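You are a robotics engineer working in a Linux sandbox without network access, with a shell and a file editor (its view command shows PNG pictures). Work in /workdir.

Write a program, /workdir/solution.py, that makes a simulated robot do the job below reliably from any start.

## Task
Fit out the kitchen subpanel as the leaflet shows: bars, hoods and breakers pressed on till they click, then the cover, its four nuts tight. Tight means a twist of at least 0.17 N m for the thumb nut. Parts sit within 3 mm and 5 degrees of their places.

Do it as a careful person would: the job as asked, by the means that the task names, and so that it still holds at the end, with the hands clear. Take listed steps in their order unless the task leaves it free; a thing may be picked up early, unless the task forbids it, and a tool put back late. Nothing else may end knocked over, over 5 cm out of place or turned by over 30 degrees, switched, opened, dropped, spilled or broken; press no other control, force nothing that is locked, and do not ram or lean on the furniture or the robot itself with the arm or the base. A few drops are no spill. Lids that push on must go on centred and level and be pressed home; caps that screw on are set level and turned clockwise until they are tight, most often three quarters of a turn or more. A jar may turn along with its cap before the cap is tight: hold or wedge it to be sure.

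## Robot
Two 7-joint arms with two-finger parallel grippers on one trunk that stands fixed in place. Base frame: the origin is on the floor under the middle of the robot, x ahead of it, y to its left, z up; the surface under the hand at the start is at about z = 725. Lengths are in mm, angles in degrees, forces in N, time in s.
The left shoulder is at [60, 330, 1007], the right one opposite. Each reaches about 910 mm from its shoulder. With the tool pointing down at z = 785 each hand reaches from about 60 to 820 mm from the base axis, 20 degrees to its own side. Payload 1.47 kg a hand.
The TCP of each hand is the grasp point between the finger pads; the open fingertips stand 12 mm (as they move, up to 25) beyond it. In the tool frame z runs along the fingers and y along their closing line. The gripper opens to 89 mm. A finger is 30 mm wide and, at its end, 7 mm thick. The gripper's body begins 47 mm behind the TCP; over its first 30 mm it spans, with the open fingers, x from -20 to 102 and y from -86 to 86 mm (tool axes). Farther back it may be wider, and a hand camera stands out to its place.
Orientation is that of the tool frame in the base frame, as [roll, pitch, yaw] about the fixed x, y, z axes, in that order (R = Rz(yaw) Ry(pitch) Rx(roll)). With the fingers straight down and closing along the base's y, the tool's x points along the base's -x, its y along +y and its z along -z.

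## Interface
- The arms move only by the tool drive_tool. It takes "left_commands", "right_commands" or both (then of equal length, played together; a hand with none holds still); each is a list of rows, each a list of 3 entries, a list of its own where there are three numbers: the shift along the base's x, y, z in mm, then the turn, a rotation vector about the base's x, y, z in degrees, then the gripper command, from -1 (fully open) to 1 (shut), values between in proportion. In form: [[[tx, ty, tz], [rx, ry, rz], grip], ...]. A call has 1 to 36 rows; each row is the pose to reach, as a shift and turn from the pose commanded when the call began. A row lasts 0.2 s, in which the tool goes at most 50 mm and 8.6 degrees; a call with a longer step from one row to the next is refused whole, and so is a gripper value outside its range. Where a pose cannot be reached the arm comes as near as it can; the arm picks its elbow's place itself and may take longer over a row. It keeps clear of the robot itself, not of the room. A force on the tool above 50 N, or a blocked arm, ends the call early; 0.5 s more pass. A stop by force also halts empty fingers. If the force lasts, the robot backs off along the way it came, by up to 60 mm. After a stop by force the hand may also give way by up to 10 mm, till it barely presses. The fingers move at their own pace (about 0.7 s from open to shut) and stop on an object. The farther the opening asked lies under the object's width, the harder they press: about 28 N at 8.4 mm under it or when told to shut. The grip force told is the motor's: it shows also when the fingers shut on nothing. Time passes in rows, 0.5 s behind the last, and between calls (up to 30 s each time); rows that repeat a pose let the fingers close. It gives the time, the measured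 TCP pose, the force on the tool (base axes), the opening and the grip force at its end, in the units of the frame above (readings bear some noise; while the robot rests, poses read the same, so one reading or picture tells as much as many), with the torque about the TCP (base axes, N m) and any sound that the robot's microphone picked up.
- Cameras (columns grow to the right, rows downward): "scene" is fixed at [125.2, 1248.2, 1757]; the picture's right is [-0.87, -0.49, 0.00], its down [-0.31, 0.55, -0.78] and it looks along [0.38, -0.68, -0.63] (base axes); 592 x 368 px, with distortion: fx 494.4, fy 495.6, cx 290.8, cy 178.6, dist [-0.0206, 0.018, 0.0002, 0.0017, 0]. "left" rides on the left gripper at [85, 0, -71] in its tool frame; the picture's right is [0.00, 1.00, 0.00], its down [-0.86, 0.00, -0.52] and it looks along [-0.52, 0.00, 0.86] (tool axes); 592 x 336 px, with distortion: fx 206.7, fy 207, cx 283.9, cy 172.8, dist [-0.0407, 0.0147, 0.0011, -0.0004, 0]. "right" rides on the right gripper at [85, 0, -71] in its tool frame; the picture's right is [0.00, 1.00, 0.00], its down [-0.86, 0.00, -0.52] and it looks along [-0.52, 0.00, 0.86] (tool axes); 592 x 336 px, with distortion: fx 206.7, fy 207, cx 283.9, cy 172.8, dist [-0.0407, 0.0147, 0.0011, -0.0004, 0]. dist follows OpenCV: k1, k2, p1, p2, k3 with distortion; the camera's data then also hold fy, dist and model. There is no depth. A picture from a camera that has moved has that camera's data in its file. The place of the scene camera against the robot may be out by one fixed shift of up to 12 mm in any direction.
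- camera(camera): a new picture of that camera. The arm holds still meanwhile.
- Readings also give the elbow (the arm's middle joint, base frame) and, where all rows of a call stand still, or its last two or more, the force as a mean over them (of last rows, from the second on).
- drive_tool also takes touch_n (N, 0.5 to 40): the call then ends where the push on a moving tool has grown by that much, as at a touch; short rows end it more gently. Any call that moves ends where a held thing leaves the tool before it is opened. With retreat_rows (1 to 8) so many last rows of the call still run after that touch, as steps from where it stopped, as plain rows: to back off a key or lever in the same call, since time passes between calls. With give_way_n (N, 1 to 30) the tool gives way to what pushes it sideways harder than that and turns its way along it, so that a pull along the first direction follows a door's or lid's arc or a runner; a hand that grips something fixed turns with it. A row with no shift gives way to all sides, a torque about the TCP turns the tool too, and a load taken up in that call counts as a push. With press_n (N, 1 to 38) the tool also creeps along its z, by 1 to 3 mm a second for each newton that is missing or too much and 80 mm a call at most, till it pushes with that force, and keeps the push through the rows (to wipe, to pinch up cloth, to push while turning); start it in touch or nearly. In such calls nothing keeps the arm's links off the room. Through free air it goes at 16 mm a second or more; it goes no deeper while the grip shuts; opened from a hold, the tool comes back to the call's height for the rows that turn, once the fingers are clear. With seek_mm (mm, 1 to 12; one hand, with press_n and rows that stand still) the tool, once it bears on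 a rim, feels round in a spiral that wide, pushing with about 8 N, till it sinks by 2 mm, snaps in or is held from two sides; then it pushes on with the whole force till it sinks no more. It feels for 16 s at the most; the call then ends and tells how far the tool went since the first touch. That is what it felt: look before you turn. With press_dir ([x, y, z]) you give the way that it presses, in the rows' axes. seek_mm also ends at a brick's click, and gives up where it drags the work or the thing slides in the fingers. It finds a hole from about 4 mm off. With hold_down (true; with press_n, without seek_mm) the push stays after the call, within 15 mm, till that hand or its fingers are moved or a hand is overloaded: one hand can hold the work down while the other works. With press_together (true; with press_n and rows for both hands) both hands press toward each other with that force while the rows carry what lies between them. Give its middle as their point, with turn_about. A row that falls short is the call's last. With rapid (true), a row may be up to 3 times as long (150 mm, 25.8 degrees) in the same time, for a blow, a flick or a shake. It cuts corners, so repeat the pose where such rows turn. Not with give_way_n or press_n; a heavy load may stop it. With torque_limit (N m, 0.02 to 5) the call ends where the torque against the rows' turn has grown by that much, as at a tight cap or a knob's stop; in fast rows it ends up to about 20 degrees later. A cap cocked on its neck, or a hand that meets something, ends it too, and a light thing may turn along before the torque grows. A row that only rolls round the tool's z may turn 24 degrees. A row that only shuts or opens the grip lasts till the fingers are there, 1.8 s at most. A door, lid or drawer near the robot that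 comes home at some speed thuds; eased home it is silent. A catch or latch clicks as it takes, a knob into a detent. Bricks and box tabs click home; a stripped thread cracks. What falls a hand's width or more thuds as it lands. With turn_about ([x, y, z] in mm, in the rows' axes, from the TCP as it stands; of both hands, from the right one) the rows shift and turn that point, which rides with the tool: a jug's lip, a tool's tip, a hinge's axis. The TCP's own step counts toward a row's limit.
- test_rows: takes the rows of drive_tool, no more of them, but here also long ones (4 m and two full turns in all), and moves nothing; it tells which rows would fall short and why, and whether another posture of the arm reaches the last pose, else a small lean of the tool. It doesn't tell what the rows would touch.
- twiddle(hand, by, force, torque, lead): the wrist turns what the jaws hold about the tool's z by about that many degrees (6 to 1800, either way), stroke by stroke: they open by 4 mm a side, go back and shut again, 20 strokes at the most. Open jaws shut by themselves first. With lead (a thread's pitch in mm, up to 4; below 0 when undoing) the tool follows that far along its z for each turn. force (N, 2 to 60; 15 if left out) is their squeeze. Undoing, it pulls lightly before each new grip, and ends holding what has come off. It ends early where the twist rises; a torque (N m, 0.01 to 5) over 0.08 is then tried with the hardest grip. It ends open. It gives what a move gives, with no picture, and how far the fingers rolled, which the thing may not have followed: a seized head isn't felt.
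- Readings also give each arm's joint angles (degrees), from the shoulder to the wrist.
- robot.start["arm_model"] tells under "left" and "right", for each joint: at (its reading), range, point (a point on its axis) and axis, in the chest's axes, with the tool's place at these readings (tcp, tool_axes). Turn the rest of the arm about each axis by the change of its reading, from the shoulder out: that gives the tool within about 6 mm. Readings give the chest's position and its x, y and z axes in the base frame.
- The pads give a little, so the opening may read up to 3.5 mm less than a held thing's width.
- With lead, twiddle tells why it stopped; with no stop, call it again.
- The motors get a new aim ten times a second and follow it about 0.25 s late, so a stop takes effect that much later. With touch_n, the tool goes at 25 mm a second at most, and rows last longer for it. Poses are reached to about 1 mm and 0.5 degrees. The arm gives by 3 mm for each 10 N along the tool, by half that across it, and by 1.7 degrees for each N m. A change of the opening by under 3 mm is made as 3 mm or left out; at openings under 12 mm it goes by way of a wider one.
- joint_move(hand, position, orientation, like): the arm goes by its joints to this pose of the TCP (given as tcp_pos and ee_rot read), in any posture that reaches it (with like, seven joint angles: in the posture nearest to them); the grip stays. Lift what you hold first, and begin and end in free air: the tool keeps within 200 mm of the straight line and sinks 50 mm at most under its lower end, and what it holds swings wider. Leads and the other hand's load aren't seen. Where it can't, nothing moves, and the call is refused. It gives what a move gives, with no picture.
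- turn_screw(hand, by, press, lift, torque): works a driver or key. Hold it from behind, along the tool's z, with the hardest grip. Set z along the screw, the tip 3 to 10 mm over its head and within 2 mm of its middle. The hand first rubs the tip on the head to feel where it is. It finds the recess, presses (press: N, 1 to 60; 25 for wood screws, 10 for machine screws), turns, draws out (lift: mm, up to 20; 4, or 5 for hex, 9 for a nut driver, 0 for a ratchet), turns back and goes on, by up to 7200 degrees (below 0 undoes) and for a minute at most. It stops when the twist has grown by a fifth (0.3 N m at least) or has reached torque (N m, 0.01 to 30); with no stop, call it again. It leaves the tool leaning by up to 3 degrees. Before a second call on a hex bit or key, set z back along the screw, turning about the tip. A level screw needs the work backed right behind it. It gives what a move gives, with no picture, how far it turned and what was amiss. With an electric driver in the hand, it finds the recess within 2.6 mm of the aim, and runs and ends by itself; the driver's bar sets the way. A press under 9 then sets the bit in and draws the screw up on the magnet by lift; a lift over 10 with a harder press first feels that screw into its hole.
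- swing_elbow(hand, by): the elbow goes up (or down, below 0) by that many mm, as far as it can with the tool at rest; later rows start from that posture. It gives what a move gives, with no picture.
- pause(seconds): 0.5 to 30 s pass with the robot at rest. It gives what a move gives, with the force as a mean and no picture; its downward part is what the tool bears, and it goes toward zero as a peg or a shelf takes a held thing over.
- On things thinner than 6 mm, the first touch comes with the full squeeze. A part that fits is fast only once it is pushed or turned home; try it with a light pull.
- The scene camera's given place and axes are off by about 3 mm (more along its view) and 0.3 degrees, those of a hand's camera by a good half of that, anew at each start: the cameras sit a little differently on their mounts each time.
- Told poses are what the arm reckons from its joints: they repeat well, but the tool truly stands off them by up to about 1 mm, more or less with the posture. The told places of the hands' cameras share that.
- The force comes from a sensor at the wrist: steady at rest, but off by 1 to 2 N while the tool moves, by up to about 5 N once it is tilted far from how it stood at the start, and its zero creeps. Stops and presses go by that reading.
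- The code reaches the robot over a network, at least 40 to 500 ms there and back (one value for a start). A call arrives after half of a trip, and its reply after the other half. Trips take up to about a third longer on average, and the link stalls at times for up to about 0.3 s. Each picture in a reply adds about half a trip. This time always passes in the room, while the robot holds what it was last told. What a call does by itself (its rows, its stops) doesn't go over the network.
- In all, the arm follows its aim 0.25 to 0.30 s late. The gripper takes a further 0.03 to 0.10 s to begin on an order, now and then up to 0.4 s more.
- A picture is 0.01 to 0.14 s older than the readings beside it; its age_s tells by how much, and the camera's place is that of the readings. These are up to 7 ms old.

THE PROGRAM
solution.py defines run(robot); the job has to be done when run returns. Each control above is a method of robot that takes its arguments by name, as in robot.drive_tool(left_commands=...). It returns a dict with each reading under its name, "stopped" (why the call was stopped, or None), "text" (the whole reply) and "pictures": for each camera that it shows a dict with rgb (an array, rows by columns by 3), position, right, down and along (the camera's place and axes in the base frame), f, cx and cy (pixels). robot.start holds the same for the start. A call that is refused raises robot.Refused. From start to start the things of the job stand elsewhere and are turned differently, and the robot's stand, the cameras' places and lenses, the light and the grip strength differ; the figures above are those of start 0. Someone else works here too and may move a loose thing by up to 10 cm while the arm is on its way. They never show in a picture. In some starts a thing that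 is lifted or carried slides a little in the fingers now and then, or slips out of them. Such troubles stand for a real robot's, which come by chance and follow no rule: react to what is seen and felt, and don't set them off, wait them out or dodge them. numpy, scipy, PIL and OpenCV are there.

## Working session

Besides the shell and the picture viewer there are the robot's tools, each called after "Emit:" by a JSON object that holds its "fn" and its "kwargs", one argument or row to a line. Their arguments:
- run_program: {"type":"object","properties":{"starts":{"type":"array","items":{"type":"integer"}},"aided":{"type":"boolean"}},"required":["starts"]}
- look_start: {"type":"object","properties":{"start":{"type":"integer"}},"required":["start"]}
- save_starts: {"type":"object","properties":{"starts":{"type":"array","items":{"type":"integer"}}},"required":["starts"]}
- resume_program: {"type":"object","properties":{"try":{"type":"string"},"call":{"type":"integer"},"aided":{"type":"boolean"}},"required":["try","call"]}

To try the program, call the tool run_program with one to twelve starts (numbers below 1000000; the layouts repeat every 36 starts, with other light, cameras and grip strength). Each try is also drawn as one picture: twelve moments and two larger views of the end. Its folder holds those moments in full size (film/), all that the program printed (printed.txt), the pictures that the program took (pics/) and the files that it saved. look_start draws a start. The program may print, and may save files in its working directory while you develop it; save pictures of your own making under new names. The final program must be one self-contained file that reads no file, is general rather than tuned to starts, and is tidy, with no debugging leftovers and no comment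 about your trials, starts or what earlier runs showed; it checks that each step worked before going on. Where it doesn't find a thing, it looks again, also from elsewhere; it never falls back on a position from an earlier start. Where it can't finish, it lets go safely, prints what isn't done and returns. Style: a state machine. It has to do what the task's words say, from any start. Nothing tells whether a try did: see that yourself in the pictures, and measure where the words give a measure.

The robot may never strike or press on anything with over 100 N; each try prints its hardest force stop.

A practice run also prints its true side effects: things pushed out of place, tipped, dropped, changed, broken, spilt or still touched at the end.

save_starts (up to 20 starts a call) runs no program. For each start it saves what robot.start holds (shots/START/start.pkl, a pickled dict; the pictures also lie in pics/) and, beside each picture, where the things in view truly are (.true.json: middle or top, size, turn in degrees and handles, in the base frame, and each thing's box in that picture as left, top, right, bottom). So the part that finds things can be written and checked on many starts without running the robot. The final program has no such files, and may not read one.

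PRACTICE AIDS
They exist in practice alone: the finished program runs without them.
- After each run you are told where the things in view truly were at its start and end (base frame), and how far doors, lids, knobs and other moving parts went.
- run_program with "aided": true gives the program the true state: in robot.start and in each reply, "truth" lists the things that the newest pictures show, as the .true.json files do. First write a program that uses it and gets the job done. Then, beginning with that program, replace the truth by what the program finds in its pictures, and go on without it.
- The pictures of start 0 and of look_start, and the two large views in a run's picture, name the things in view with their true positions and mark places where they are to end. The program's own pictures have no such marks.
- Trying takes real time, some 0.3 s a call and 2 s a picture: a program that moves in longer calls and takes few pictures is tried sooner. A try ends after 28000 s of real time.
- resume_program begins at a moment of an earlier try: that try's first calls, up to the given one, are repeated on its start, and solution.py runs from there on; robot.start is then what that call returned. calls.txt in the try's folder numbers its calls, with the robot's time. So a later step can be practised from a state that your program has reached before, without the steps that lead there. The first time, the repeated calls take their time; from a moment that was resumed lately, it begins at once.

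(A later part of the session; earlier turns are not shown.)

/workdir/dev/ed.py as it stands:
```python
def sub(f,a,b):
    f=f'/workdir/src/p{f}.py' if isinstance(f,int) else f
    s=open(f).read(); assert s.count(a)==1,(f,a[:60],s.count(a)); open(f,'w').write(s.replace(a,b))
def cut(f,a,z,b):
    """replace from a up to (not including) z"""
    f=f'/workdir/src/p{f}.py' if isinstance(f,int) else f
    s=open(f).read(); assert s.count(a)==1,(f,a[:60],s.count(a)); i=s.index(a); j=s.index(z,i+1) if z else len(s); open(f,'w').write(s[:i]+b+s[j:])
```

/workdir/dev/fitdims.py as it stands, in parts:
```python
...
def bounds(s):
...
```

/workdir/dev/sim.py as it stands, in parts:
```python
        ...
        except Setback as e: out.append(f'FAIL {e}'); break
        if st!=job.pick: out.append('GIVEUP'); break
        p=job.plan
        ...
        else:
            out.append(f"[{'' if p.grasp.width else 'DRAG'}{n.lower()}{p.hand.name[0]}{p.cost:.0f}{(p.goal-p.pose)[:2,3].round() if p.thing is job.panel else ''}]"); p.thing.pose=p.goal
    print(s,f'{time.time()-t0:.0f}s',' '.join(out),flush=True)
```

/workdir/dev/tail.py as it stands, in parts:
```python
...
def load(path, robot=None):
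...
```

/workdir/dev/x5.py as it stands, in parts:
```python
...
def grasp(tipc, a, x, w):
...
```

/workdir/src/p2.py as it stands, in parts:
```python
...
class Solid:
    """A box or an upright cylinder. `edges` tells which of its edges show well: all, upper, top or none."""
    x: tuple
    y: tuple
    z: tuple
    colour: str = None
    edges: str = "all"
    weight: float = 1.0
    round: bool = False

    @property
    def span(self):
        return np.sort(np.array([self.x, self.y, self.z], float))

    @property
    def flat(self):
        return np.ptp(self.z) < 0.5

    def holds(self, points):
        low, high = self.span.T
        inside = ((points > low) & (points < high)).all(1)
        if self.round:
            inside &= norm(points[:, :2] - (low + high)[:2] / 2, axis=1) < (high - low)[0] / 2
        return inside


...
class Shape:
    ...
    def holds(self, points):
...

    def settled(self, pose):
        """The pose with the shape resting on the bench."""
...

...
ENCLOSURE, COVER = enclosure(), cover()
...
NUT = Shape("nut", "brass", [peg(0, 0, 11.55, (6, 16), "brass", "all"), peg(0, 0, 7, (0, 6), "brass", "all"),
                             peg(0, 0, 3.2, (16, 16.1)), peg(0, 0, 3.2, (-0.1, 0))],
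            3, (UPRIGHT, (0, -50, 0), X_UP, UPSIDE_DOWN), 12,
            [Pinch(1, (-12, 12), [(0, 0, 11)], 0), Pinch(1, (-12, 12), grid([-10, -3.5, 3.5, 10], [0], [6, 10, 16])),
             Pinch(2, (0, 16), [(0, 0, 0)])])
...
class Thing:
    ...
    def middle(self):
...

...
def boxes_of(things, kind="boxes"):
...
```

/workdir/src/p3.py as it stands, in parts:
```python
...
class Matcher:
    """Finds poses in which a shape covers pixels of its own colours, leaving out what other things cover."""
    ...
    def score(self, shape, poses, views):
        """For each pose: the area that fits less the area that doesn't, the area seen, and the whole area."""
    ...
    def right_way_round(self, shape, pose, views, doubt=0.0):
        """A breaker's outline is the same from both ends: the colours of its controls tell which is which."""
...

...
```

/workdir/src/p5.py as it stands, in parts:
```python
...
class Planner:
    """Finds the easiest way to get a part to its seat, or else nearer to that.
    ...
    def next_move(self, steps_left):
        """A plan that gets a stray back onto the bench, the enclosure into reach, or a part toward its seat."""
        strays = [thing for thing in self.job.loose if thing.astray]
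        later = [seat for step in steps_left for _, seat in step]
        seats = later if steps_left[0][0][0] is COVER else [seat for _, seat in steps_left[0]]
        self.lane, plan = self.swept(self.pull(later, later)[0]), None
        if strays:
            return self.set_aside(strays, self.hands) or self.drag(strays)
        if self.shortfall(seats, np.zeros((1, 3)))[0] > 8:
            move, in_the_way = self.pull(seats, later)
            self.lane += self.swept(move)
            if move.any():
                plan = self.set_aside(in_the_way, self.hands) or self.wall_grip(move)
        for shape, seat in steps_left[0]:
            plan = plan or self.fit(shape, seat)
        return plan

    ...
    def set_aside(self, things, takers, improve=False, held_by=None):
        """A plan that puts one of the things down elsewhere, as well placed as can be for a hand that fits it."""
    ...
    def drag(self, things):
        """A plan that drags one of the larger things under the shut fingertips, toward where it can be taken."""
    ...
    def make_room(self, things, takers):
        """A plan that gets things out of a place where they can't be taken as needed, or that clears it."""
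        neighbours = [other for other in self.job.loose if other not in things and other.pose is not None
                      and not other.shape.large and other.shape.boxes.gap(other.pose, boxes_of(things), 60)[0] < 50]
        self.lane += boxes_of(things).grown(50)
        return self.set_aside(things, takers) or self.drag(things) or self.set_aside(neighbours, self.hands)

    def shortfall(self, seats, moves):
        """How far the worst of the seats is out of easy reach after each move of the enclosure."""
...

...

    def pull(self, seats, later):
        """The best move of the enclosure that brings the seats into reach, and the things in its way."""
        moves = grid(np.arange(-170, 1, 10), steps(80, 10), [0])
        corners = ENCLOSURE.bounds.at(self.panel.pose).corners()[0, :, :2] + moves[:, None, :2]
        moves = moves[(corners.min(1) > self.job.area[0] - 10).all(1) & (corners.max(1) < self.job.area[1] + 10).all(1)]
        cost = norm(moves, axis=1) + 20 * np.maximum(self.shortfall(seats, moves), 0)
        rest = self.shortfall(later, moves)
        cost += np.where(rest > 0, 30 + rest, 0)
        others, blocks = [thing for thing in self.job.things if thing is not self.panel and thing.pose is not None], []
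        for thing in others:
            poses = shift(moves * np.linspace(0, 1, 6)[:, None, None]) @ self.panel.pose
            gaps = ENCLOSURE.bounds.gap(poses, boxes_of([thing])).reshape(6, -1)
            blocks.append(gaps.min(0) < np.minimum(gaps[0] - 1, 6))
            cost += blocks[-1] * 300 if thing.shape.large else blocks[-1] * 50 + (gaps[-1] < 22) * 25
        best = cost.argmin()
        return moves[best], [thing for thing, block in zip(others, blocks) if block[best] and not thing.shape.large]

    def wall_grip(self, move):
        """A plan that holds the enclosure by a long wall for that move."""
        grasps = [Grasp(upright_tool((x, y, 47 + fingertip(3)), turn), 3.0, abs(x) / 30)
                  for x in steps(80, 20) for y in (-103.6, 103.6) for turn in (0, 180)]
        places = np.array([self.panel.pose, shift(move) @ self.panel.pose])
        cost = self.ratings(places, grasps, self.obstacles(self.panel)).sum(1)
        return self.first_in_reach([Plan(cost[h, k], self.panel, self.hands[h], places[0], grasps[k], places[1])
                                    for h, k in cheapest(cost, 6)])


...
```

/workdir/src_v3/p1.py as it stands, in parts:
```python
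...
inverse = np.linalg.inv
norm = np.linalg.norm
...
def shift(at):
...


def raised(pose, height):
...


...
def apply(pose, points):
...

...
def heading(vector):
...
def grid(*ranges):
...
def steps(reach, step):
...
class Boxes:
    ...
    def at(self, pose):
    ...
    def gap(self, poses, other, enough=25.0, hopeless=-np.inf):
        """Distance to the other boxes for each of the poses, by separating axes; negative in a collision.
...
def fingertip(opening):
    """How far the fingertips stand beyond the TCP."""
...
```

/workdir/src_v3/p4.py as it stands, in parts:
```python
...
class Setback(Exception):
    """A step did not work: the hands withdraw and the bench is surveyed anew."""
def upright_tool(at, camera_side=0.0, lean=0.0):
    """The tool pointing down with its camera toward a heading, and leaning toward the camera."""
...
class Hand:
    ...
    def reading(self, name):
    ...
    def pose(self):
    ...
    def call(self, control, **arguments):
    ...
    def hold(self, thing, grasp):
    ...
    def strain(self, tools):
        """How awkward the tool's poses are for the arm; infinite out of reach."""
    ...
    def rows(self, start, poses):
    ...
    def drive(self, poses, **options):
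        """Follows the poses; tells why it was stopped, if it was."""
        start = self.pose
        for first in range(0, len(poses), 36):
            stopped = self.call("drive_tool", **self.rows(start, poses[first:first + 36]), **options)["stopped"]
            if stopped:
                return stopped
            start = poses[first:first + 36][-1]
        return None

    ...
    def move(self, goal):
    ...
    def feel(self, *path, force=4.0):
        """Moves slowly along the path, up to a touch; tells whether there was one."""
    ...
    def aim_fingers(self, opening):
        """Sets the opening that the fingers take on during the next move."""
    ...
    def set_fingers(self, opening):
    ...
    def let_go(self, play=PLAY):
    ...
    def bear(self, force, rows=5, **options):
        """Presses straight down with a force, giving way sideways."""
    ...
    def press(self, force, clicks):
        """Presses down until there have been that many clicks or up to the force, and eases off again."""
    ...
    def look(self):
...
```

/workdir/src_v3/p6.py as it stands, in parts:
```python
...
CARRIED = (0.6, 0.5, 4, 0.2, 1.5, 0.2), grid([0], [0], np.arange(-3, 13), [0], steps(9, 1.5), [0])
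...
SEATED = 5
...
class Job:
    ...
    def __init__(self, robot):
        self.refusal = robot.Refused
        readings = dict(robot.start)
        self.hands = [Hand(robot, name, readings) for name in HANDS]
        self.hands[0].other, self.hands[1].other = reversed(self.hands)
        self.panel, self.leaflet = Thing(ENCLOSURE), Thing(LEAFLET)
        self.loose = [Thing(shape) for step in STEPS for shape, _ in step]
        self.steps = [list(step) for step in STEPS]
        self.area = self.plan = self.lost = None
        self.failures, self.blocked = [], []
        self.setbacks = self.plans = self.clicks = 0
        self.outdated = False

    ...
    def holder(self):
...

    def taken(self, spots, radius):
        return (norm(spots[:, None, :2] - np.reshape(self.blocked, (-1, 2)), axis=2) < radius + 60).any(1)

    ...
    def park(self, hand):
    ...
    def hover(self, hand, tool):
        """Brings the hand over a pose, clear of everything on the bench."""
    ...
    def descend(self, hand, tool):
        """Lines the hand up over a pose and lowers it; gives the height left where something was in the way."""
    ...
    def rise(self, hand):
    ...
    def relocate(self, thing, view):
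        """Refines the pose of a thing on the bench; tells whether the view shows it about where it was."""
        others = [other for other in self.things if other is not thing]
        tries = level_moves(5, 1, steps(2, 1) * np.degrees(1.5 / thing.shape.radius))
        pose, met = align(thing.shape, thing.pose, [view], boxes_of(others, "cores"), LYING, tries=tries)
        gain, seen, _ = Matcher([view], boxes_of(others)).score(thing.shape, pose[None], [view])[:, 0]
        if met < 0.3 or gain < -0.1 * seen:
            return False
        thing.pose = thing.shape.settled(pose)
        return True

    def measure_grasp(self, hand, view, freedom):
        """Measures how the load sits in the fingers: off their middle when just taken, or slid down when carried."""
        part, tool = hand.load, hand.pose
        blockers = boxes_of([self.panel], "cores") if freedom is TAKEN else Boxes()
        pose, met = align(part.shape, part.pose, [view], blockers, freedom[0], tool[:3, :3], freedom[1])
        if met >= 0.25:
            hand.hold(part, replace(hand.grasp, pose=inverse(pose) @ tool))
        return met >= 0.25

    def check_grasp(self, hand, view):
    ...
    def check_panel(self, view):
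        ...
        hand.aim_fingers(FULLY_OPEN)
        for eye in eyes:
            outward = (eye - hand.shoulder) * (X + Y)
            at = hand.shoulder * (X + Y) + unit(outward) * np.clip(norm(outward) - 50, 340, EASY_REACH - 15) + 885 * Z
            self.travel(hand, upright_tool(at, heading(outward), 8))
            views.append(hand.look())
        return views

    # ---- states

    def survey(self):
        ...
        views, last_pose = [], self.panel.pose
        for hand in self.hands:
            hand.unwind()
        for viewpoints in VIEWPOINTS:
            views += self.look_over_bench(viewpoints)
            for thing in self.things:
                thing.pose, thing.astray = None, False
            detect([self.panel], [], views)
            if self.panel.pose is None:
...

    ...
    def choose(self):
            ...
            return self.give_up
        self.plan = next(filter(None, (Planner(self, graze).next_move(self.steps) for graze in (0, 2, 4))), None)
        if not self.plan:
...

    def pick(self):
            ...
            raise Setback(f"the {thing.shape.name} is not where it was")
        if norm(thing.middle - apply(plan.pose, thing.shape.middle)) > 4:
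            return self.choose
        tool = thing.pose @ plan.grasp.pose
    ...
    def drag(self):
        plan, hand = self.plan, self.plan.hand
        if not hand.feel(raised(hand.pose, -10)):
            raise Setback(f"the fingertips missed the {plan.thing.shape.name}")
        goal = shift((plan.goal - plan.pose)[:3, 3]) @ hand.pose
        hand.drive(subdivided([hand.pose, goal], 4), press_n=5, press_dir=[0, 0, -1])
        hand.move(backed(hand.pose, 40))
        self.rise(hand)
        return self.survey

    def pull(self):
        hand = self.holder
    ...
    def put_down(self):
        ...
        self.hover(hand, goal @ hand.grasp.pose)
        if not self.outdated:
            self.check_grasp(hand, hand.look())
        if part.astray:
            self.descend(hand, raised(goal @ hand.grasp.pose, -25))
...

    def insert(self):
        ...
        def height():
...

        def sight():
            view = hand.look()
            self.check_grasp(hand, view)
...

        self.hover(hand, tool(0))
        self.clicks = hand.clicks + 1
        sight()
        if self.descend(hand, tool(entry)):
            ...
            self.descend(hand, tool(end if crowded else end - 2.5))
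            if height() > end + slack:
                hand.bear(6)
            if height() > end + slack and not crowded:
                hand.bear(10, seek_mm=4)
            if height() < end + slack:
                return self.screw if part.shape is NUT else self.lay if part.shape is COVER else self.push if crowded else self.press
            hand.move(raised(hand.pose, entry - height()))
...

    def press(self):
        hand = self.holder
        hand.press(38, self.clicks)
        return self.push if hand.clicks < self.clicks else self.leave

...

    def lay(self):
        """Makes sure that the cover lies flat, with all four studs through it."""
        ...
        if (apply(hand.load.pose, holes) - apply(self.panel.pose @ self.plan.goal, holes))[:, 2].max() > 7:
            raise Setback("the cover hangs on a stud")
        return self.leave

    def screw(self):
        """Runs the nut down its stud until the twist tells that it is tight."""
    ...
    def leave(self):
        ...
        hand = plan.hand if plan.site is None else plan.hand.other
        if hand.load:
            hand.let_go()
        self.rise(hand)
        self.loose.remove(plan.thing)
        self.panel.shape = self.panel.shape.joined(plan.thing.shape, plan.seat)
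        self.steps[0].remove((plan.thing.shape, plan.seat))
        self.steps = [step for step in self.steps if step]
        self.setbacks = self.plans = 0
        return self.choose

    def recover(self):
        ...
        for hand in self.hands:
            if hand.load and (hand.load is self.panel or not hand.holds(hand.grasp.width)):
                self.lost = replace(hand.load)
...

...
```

```bash
cd /workdir; cp -r src src_v4; cat > /tmp/e.py <<'EOF'
from ed import *
# ---- hands
sub(4,'''            stopped = self.call("drive_tool", **self.rows(start, poses[first:first + 36]), **options)["stopped"]
            if stopped:
''','''            stopped = self.call("drive_tool", **self.rows(start, poses[first:first + 36]), **options)["stopped"]
            if self.load and "left the tool" in str(stopped):
                raise Setback(f"the {self.load.shape.name} slipped out")
            if stopped:
''')
# ---- planner
sub(5,'''            return self.set_aside(strays, self.hands) or self.drag(strays)
''','''            return self.set_aside(strays, self.hands)
''')
sub(5,'''self.set_aside(things, takers) or self.drag(things) or self.set_aside(neighbours''','''self.set_aside(things, takers) or self.set_aside(neighbours''')
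cut(5,'''    def pull(self, seats, later):''','''    def wall_grip''','''    def hindrances(self, moves):
        """For each move of the enclosure: a cost, and which of the other things it would hit or box in."""
        poses = shift(moves * np.linspace(0, 1, 6)[:, None, None]) @ self.panel.pose
        corners = ENCLOSURE.bounds.at(self.panel.pose).corners()[0, :, :2] + moves[:, None, :2]
        inside = ((corners > self.job.area[0] - 10) & (corners < self.job.area[1] + 10)).all((1, 2))
        cost, blocks = np.where(inside | ~moves.any(1), norm(moves, axis=1), np.inf), {}
        for thing in self.job.things:
            if thing is not self.panel and thing.pose is not None:
                gaps = ENCLOSURE.bounds.gap(poses, boxes_of([thing])).reshape(6, -1)
                room = 6 if thing.shape.large else 12 if thing.shape.small else 24
                blocks[thing] = gaps.min(0) < np.minimum(gaps[0] - 1, room)
                cost += blocks[thing] * (300 if thing.shape.large else 50)
        return cost, blocks

    def pull(self, seats, later):
        """The best move of the enclosure that brings the seats into reach, and the things in its way."""
        moves = grid(np.arange(-170, 1, 10), steps(80, 10), [0])
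        cost, blocks = self.hindrances(moves)
        rest = self.shortfall(later, moves)
        best = (cost + 20 * np.maximum(self.shortfall(seats, moves), 0) + np.where(rest > 0, 30 + rest, 0)).argmin()
        return moves[best], [thing for thing, block in blocks.items() if block[best] and not thing.shape.large]

    def shove(self, things):
        """A plan that moves the enclosure off one of the things, which lies too close to it."""
        moves = grid(steps(40, 10), steps(40, 10), [0])
        cost, _ = self.hindrances(moves)
        for thing in things:
            gaps = ENCLOSURE.bounds.gap(shift(moves) @ self.panel.pose, boxes_of([thing]), 30)
            total = np.where((gaps > 24) & (gaps > gaps[~moves.any(1)] + 8), cost, np.inf)
            if total.min() < 300:
                return self.wall_grip(moves[total.argmin()])
        return None

''')
# ---- job
sub(6,'''        self.failures, self.blocked = [], []
        self.setbacks = self.plans = self.clicks = 0
''','''        self.failures, self.blocked, self.snapped = [], [], []
        self.setbacks = self.plans = self.awaited = 0
''')
sub(6,'''    def taken(self, spots''','''    @property
    def popped(self):
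        """How many of the pressed-on parts are out of their catches, going by the clicks and pops that were heard."""
        return max(len(self.snapped) - sum(hand.clicks for hand in self.hands), 0)

    def taken(self, spots''')
sub(6,'''        gain, seen, _ = Matcher([view], boxes_of(others)).score(thing.shape, pose[None], [view])[:, 0]
        if met < 0.3 or gain < -0.1 * seen:
            return False
        thing.pose = thing.shape.settled(pose)
''','''        matcher = Matcher([view], boxes_of(others))
        gain, seen, _ = matcher.score(thing.shape, pose[None], [view])[:, 0]
        if met < 0.3 or gain < -0.1 * seen:
            return False
        thing.pose = matcher.right_way_round(thing.shape, thing.shape.settled(pose), [view], 100)
''')
sub(6,'''        if met >= 0.25:
            hand.hold(part, replace(hand.grasp, pose=inverse(pose) @ tool))
        return met >= 0.25
''','''        turned = not np.allclose(Matcher([view], blockers).right_way_round(part.shape, pose, [view], 200), pose)
        if turned or met < (0.5 if part.shape is NUT else 0.25):
            return False
        hand.hold(part, replace(hand.grasp, pose=inverse(pose) @ tool))
        return True
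''')
sub(6,'''    # ---- states
''','''    def fingertips_on(self, shape, seat, side):
        """The tool's pose with its fingertips on a part in its seat."""
        top, opening = shape.push
        return self.panel.pose @ shift(seat) @ upright_tool((0, 0, top + fingertip(opening)), side)

    def press_home(self, hand, tool, clicks):
        """Presses with the fingertips, unless the part stands proud of its seat; tells whether it did."""
        hand.feel(raised(tool, 25), raised(tool, -3))
        if hand.pose[2, 3] > tool[2, 3] + SEATED:
            hand.bear(8)
        if hand.pose[2, 3] > tool[2, 3] + SEATED:
            return False
        hand.press(47, clicks)
        return True

    def ways_on(self):
        """Plans for the next move, from the most careful on. A part that can't be taken as usual counts as astray."""
        for graze in (0, 2):
            yield Planner(self, graze).next_move(self.steps)
        wanted = [thing for thing in self.loose if thing.pose is not None and thing.shape in dict(self.steps[0])]
        stuck = [thing for thing in self.loose if thing.astray] or wanted
        for thing in stuck:
            thing.astray = True
        for graze in (2, 4):
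            yield Planner(self, graze).next_move(self.steps)
        yield Planner(self).shove(stuck)
        for graze in (0, 4):
            yield Planner(self, graze).drag(stuck)

    # ---- states
''')
sub(6,'''        for hand in self.hands:
            self.park(hand)
        self.plans += 1
''','''        for hand in self.hands:
            self.park(hand)
        if self.popped:
            return self.press_again
        self.plans += 1
''')
sub(6,'''next(filter(None, (Planner(self, graze).next_move(self.steps) for graze in (0, 2, 4))), None)''','''next(filter(None, self.ways_on()), None)''')
sub(6,'''        if norm(thing.middle - apply(plan.pose, thing.shape.middle)) > 4:
''','''        if norm(thing.middle - apply(plan.pose, thing.shape.middle)) > 4 or thing.pose[:3, 1] @ plan.pose[:3, 1] < 0:
''')
sub(6,'''        if not hand.feel(raised(hand.pose, -10)):''','''        if not hand.feel(raised(hand.pose, -22)):''')
sub(6,'''4), press_n=5, press_dir''','''4), press_n=8, press_dir''')
cut(6,'''        if not self.outdated:
            self.check_grasp(hand, hand.look())
''','''        self.rise(hand)
        return self.choose

    def insert''','''        seen = not part.astray and self.measure_grasp(hand, hand.look(), CARRIED)
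        if self.descend(hand, raised(goal @ hand.grasp.pose, -8 if seen else -25)) > 18 and seen:
            self.blocked.append(part.middle[:2])
            raise Setback(f"something lies where the {part.shape.name} was to go")
        hand.let_go()
        part.pose = part.shape.settled(part.pose)
        self.outdated |= not (seen and np.allclose(goal[2], self.plan.pose[2], atol=0.5))
''')
sub(6,'''        def sight():
''','''        def seated():
            return height() < end + slack and part.pose[2, 2] > np.cos(np.radians(6))

        def sight():
''')
sub(6,'''        self.clicks = hand.clicks + 1
''','''        self.awaited = hand.clicks + 1
''')
sub(6,'''            if height() > end + slack:
                hand.bear(6)
            if height() > end + slack and not crowded:
                hand.bear(10, seek_mm=4)
            if height() < end + slack:
''','''            if not seated():
                hand.bear(6)
            if not seated() and not crowded:
                hand.bear(10, seek_mm=4)
                if part.shape is NUT:
                    self.check_grasp(hand, hand.look())
            if seated():
''')
cut(6,'''        hand.press(38, self.clicks)''','''    def lay(self)''','''        hand.press(38, self.awaited)
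        return self.push if hand.clicks < self.awaited else self.leave

    def push(self):
        """Presses the part home with the fingertips."""
        hand, shape = self.holder, self.holder.load.shape
        turn = heading((inverse(self.panel.pose) @ hand.pose)[:3, 0])
        tool = self.fingertips_on(shape, self.plan.seat, 90 * round(turn / 90))
        hand.let_go(10)
        hand.move(raised(hand.pose, 25))
        hand.aim_fingers(shape.push[1])
        hand.move(raised(tool, 28))
        if not self.press_home(hand, tool, self.awaited):
            raise Setback(f"the {shape.name} doesn't go into its seat")
        return self.leave

    def press_again(self):
        """Presses the fitted parts once more, the latest first, until the one that popped out has clicked."""
        for shape, seat in self.snapped[::-1]:
            if self.popped:
                hand, side = min(itertools.product(self.hands, (0, 180)),
                                 key=lambda way: way[0].strain(self.fingertips_on(shape, seat, way[1])))
                hand.aim_fingers(shape.push[1])
                self.hover(hand, raised(self.fingertips_on(shape, seat, side), 28))
                self.check_panel(hand.look())
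                self.press_home(hand, self.fingertips_on(shape, seat, side), hand.clicks + 1)
                self.rise(hand)
        if self.popped:
            print("Not sure that every part has clicked home.")
            self.hands[0].clicks += self.popped
        return self.choose

''')
sub(6,'''            raise Setback("the cover hangs on a stud")
''','''            raise Setback("the cover hangs on a stud")
        if self.popped:
            raise Setback("a part popped out under the cover")
''')
sub(6,'''        self.steps[0].remove((plan.thing.shape, plan.seat))
''','''        self.steps[0].remove((plan.thing.shape, plan.seat))
        self.snapped = self.snapped + [(plan.thing.shape, plan.seat)] if plan.thing.shape.push else []
''')
cut(6,'''            if hand.load and (hand.load is self.panel or not''','''            self.rise(hand)
        hand = self.holder''','''            if hand.load:
                hand.set_fingers(0)
                if hand.load is self.panel or hand.reading("opening") < 4:
                    self.lost = replace(hand.load)
                    hand.let_go()
                elif not hand.holds(hand.grasp.width):
                    hand.load.astray, hand.grasp = True, replace(hand.grasp, width=hand.reading("opening") + 1)
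''')
EOF
PYTHONPATH=dev python3 /tmp/e.py; export OMP_NUM_THREADS=1 OPENBLAS_NUM_THREADS=1; sed -i 's/if st!=job.pick: out.append/if st not in (job.pick,job.fish): out.append/; s/p.thing.pose=p.goal$/p.thing.pose=p.goal; out[-1]+="F"*(st==job.fish); [setattr(t,"astray",False) for t in job.loose if st==job.fish]/' dev/sim.py; (python3 dev/sim.py $(seq 0 17) > /tmp/a.txt 2>&1 & python3 dev/sim.py $(seq 18 35) > /tmp/b.txt 2>&1; wait); cat /tmp/a.txt /tmp/b.txt
```

```text
0 13s NB>r12 GBl6 Hl4 Hl6 DB>r7 GFB>r11 GFB>r15 SB>r11 SB>r18 SB>r11 SB>r12 [nl4] [el1[-50.  20.]] Cl4 Nl8 Nl9 Nl8 [nr5] Nl7
1 8s NB>r11 [gbl10] GB>r14 Hl4 Hl5 [dbr17] DB>r7 GFB>r11 GFB>r16 SB>r11 SB>r18 SB>r11 [sbl8] SB>r11 [el1[-20.   0.]] Cl4 Nl7 Nl8 Nl7 Nl10
2 11s NB>r12 [gbl9] GB>r9 [nl4] [el1[-50.  80.]] Hl5 Hl6 DB>r8 GFB>r11 GFB>r8 SB>r11 SB>r18 SB>r11 SB>r13 [el1[-30.  20.]] Cl4 Nl9 Nl7 Nl8 Nr7
3 12s NB>r12 GB>r9 [nl4] [el1[-90. -40.]] Hl5 Hr8 DB>r8 GFB>r11 GFB>r8 SB>r11 SB>r18 SB>r11 SB>r12 Cl4 Nr8 Nl8 Nl8 Nr7
4 11s [gbl6] [el1[-40.  50.]] NBl7 [gbl18] GB>r11 Hl4 Hl5 DB>r12 GFB>r11 GFB>r9 SB>r11 SB>r18 SB>r11 [sbr12] SB>r11 [el1[-70.   0.]] Cl3 Nl7 Nl9 Nr7 Nl9
5 11s NB>r11 GB>r12 Hl4 Hl5 DB>r7 [gfbr12] GFBl8 [gfbr14] GFB>r7 SB>r10 SB>r18 SB>r11 SB>r11 [nl3] [nl4] [el1[-60.  30.]] Cl4 Nl7 Nl9 Nl8 Nl8
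6 11s [nl5] [el1[-20.  20.]] NB>r12 GB>r10 Hl4 Hl6 DB>r7 GFB>r12 [gfbr12] GFB>r8 SB>r11 SB>r17 SB>r11 SB>r17 [nr4] [nl5] [el1[-70.   0.]] Cl4 Nl7 Nl9 Nr7 Nl8
7 8s NB>r11 GB>r17 Hl4 Hl5 DB>r7 GFB>r11 [gfbl7] GFB>r8 SB>r11 SB>r18 SB>r11 SBl20 [el1[-20.  10.]] Cl4 Nl8 Nl9 Nl8 Nl8
8 10s [el1[-10.   0.]] NB>r14 GB>r13 Hl4 Hl6 DB>r7 GFB>r11 GFB>r8 SB>r11 SB>r18 SB>r11 [sbr9] SB>r11 [nl5] [el1[-60.  20.]] Cl4 Nl7 Nl9 Nr7 Nl8
9 14s [gbl4] [nbr26] [el1[-70.  10.]] NB>r12 GBl6 Hl4 Hl6 DB>r11 GFB>r10 GFB>r11 SB>r11 SB>r17 SB>r11 SB>r12 [nl4] [nr4] [nl6] [er1[-50. -20.]] Cl4 Nl7 Nr9 Nr7 Nl10
10 8s NB>r11 [gbl7] GB>r9 Hl4 Hl5 DB>r7 GFB>r11 GFB>r8 SB>r11 SB>r18 SB>r11 SB>l24 [el1[-30.  20.]] Cl4 Nl7 Nl10 Nl9 Nl8
11 7s NBl7 GBl8 Hl4 Hl14 DB>r7 GFB>r11 GFB>r9 SB>r11 SB>r18 SB>r11 [sbr12] SB>r11 [el1[-20.   0.]] Cl4 Nl8 Nl9 Nl8 Nl9
12 16s [gbl4] [er1[-20.   0.]] [nl5] GBl6 [er1[20.  0.]] [nbr29]F NB>r14 Hl4 Hl6 DB>r9 GFB>r11 GFB>r10 SB>r11 SB>r18 SB>r11 SB>r11 [er1[-60. -20.]] Cl4 Nl7 Nr9 Nl7 Nl8
13 10s [gbl4] [nbr7] [el1[-100.    0.]] [nbr13] NBl6 GBl5 Hl4 Hl7 [dbr15] DB>r8 GFB>r13 GFB>r11 SB>l10 SB>r18 SB>r10 SB>r12 Cl4 Nl7 Nr9 Nl8 [nr6] Nl7
14 9s NB>r12 [gbl7] GB>r11 Hl4 Hl6 DB>r9 GFB>r11 GFB>r8 SB>r11 SB>r18 SB>r11 SB>r12 [el1[-50.  20.]] Cl4 Nl8 Nl9 Nr7 Nl9
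15 9s [gbr7] [el1[-70.  30.]] NB>r12 [gbr9] GBl5 Hl4 Hl5 DB>r7 GFB>r12 GFB>r10 SB>r11 SB>r18 SB>r12 SB>r15 [nl5] [el1[-50. -60.]] Cl4 Nl7 Nr8 Nl7 Nl8
16 9s NB>r11 GB>r18 Hl4 Hl5 DB>r7 GFB>r10 GFB>r8 SB>r11 SB>r18 SBr22 [sbr9] SB>r11 [nl4] [nr5] [el1[-50.  30.]] Cl4 Nl7 Nl10 Nl8 Nl8
17 7s NB>r12 GBl9 Hl4 Hl6 DB>r7 GFBl10 GFB>r8 SB>r10 SB>r18 SB>r13 SB>r14 [el1[-50.  10.]] Cl4 Nl7 Nl9 Nl8 Nl9
18 13s [nl4] [el1[ 0. 30.]] NB>r12 GB>r11 Hl4 Hl6 DB>r7 GFB>r11 GFB>r10 SB>r11 SB>r18 SB>r11 SB>r12 [nl5] [el1[-60. -20.]] Cl4 Nl7 Nr10 Nr8 Nl9
19 12s [hl4] [nl4] [nr5] [gbl9] [el1[-100.  -20.]] NB>r12 GB>l13 Hl5 Hl9 DB>r8 GFB>r11 GFB>r9 SBr8 SB>r18 SB>r16 [sbr12] SB>r11 [er1[  0. -60.]] Cl4 Nl7 Nr9 Nr7 Nl9
20 8s NB>r15 [gbl10] GB>r10 Hl4 Hl6 DB>r7 GFB>r11 GFB>r10 SB>r11 SBl19 SB>r11 SB>r11 [el1[-40.   0.]] Cl4 Nl7 Nl8 Nl7 Nl11
21 10s [el1[-40. -20.]] NB>r12 GB>l12 Hl4 Hl6 DB>r9 GFB>r11 GFB>r8 SB>r10 SB>r18 SB>r11 SB>r11 [er1[-10. -10.]] Cl4 Nl7 Nr9 Nl7 Nl8
22 9s NBl4 [gbl8] GB>r10 Hl4 Hl5 DB>r9 GFB>r11 GFB>r8 SB>r11 SB>r18 SB>r26 [sbl9] SB>r11 [nl4] [el1[-50.  30.]] Cl4 Nl8 Nl10 Nr8 Nl9
23 12s [nbl3] [nl5] [gbl7] [el1[-50.   0.]] NBl4 GB>l17 Hl4 Hl6 DB>r8 GFB>r10 GFB>r8 SB>r11 SB>r18 SB>r16 [sbr12] SB>r11 [er1[-40. -30.]] Cl4 Nl7 Nr10 Nl8 Nl8
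24 9s [nbl9] [el1[-20.   0.]] NBl6 [gbl8] GB>r10 Hl4 Hl6 DB>r7 [sbr6] GFBl20 [gfbl14] GFB>r8 SB>r11 SB>r18 SB>r11 SB>r16 [el1[-50.   0.]] Cl6 Nl7 Nl9 Nl8 Nl9
25 8s NB>r11 GBl9 Hl4 Hl7 DB>r7 GFB>r11 GFB>r10 SB>r11 SB>r18 SB>r12 SB>r17 [el1[-40.   0.]] Cl4 Nl7 Nl9 Nl8 Nl8
26 10s NB>r11 GB>r13 Hl4 Hl5 DB>r7 GFB>r12 GFB>r8 SB>r10 SB>r18 SB>r11 SB>r11 [nl4] [nl4] [el1[-60.  20.]] Cl4 Nl7 Nl10 Nl8 Nl8
27 10s NB>r11 GB>r15 [el1[-20.  30.]] Hl4 Hl6 DB>r7 GFB>r11 GFB>r17 SB>r11 SB>r17 SB>r11 SB>r11 [nl4] [nl4] [el1[-50. -50.]] Cl5 Nr9 Nl7 Nl7 Nl8
28 19s [nl4] [nr5] [nl5] [hl5] [el1[-110.    0.]] NB>r13 GB>l14 Hl4 Hr6 DB>r8 GFB>r11 [nr5] [gfbr14]F GFB>r8 SBr8 SB>r17 SB>r11 SB>r12 Cl4 Nl7 Nr9 Nl7 [nr11] Nl7
29 14s [gbl8] [el1[ 0. 30.]] NB>r11 [gbl9] GB>r10 Hl4 Hl6 DB>r7 GFB>r11 GFB>r10 SB>r10 SB>r18 SB>r14 [sbr16]F SB>r11 [nr5] [nr5] [el1[-60. -20.]] Cl3 Nl8 Nr9 Nr7 Nl8
30 9s NB>r12 GB>r11 Hl4 Hl5 DB>r8 GFB>r11 GFB>r9 SB>r11 SB>r18 SB>r11 SB>r12 [el1[-40.  20.]] Cl4 Nl7 Nl9 Nr7 Nl10
31 9s [el1[-10.  40.]] NB>r11 GB>r12 Hl4 Hl5 DB>r10 GFB>r11 GFB>r12 SB>r11 SB>r18 SB>r11 SB>r11 [nl4] [el1[-70.   0.]] Cl3 Nl7 Nl8 Nr7 Nl8
32 7s NB>r14 [gbl10] GB>r10 Hl4 Hl6 DB>r7 GFB>r11 GFB>r8 SBl8 SB>r17 SB>r11 SB>r17 Cl4 Nl7 Nl10 Nl8 Nl10
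33 11s [sbr8] [el1[-10.  20.]] NB>r12 GBl9 Hl4 [hr2] Hl5 DB>r7 GFB>r11 [gfbr9] GFB>r8 SB>r11 SB>r18 SB>r11 SB>r15 [nl4] [el1[-50.  30.]] Cl4 Nl8 Nl9 Nl9 [nr5] Nl7
34 10s [el1[-10.  30.]] NBl6 GB>r15 Hl5 Hl6 [dbr12] DB>r7 GFB>r11 GFB>r8 SB>r10 SB>r18 SB>r11 SB>r11 [nl4] [el1[-60.  30.]] Cl4 Nl7 Nl9 Nl8 Nl9
35 8s [er1[-30.  20.]] NB>r12 GB>r11 Hl4 Hl5 DB>r7 GFB>r11 GFB>r8 SB>r11 SB>r18 SB>r14 SB>r16 [er1[-30. -70.]] Cl3 Nl7 Nr9 Nr8 Nl8
```

```bash
cd /workdir; grep -c "press_again\|ways_on\|def shove" src/p5.py src/p6.py; python3 dev/build.py; python3 -m pyflakes solution.py 2>/dev/null | head; python3 -c "import ast;ast.parse(open('solution.py').read())"; df -h /workdir | tail -1; du -sh runs
```

```text
src/p5.py:1
src/p6.py:4
/dev/vda        252G  9.4G   72G  12% /
7.4G	runs
```

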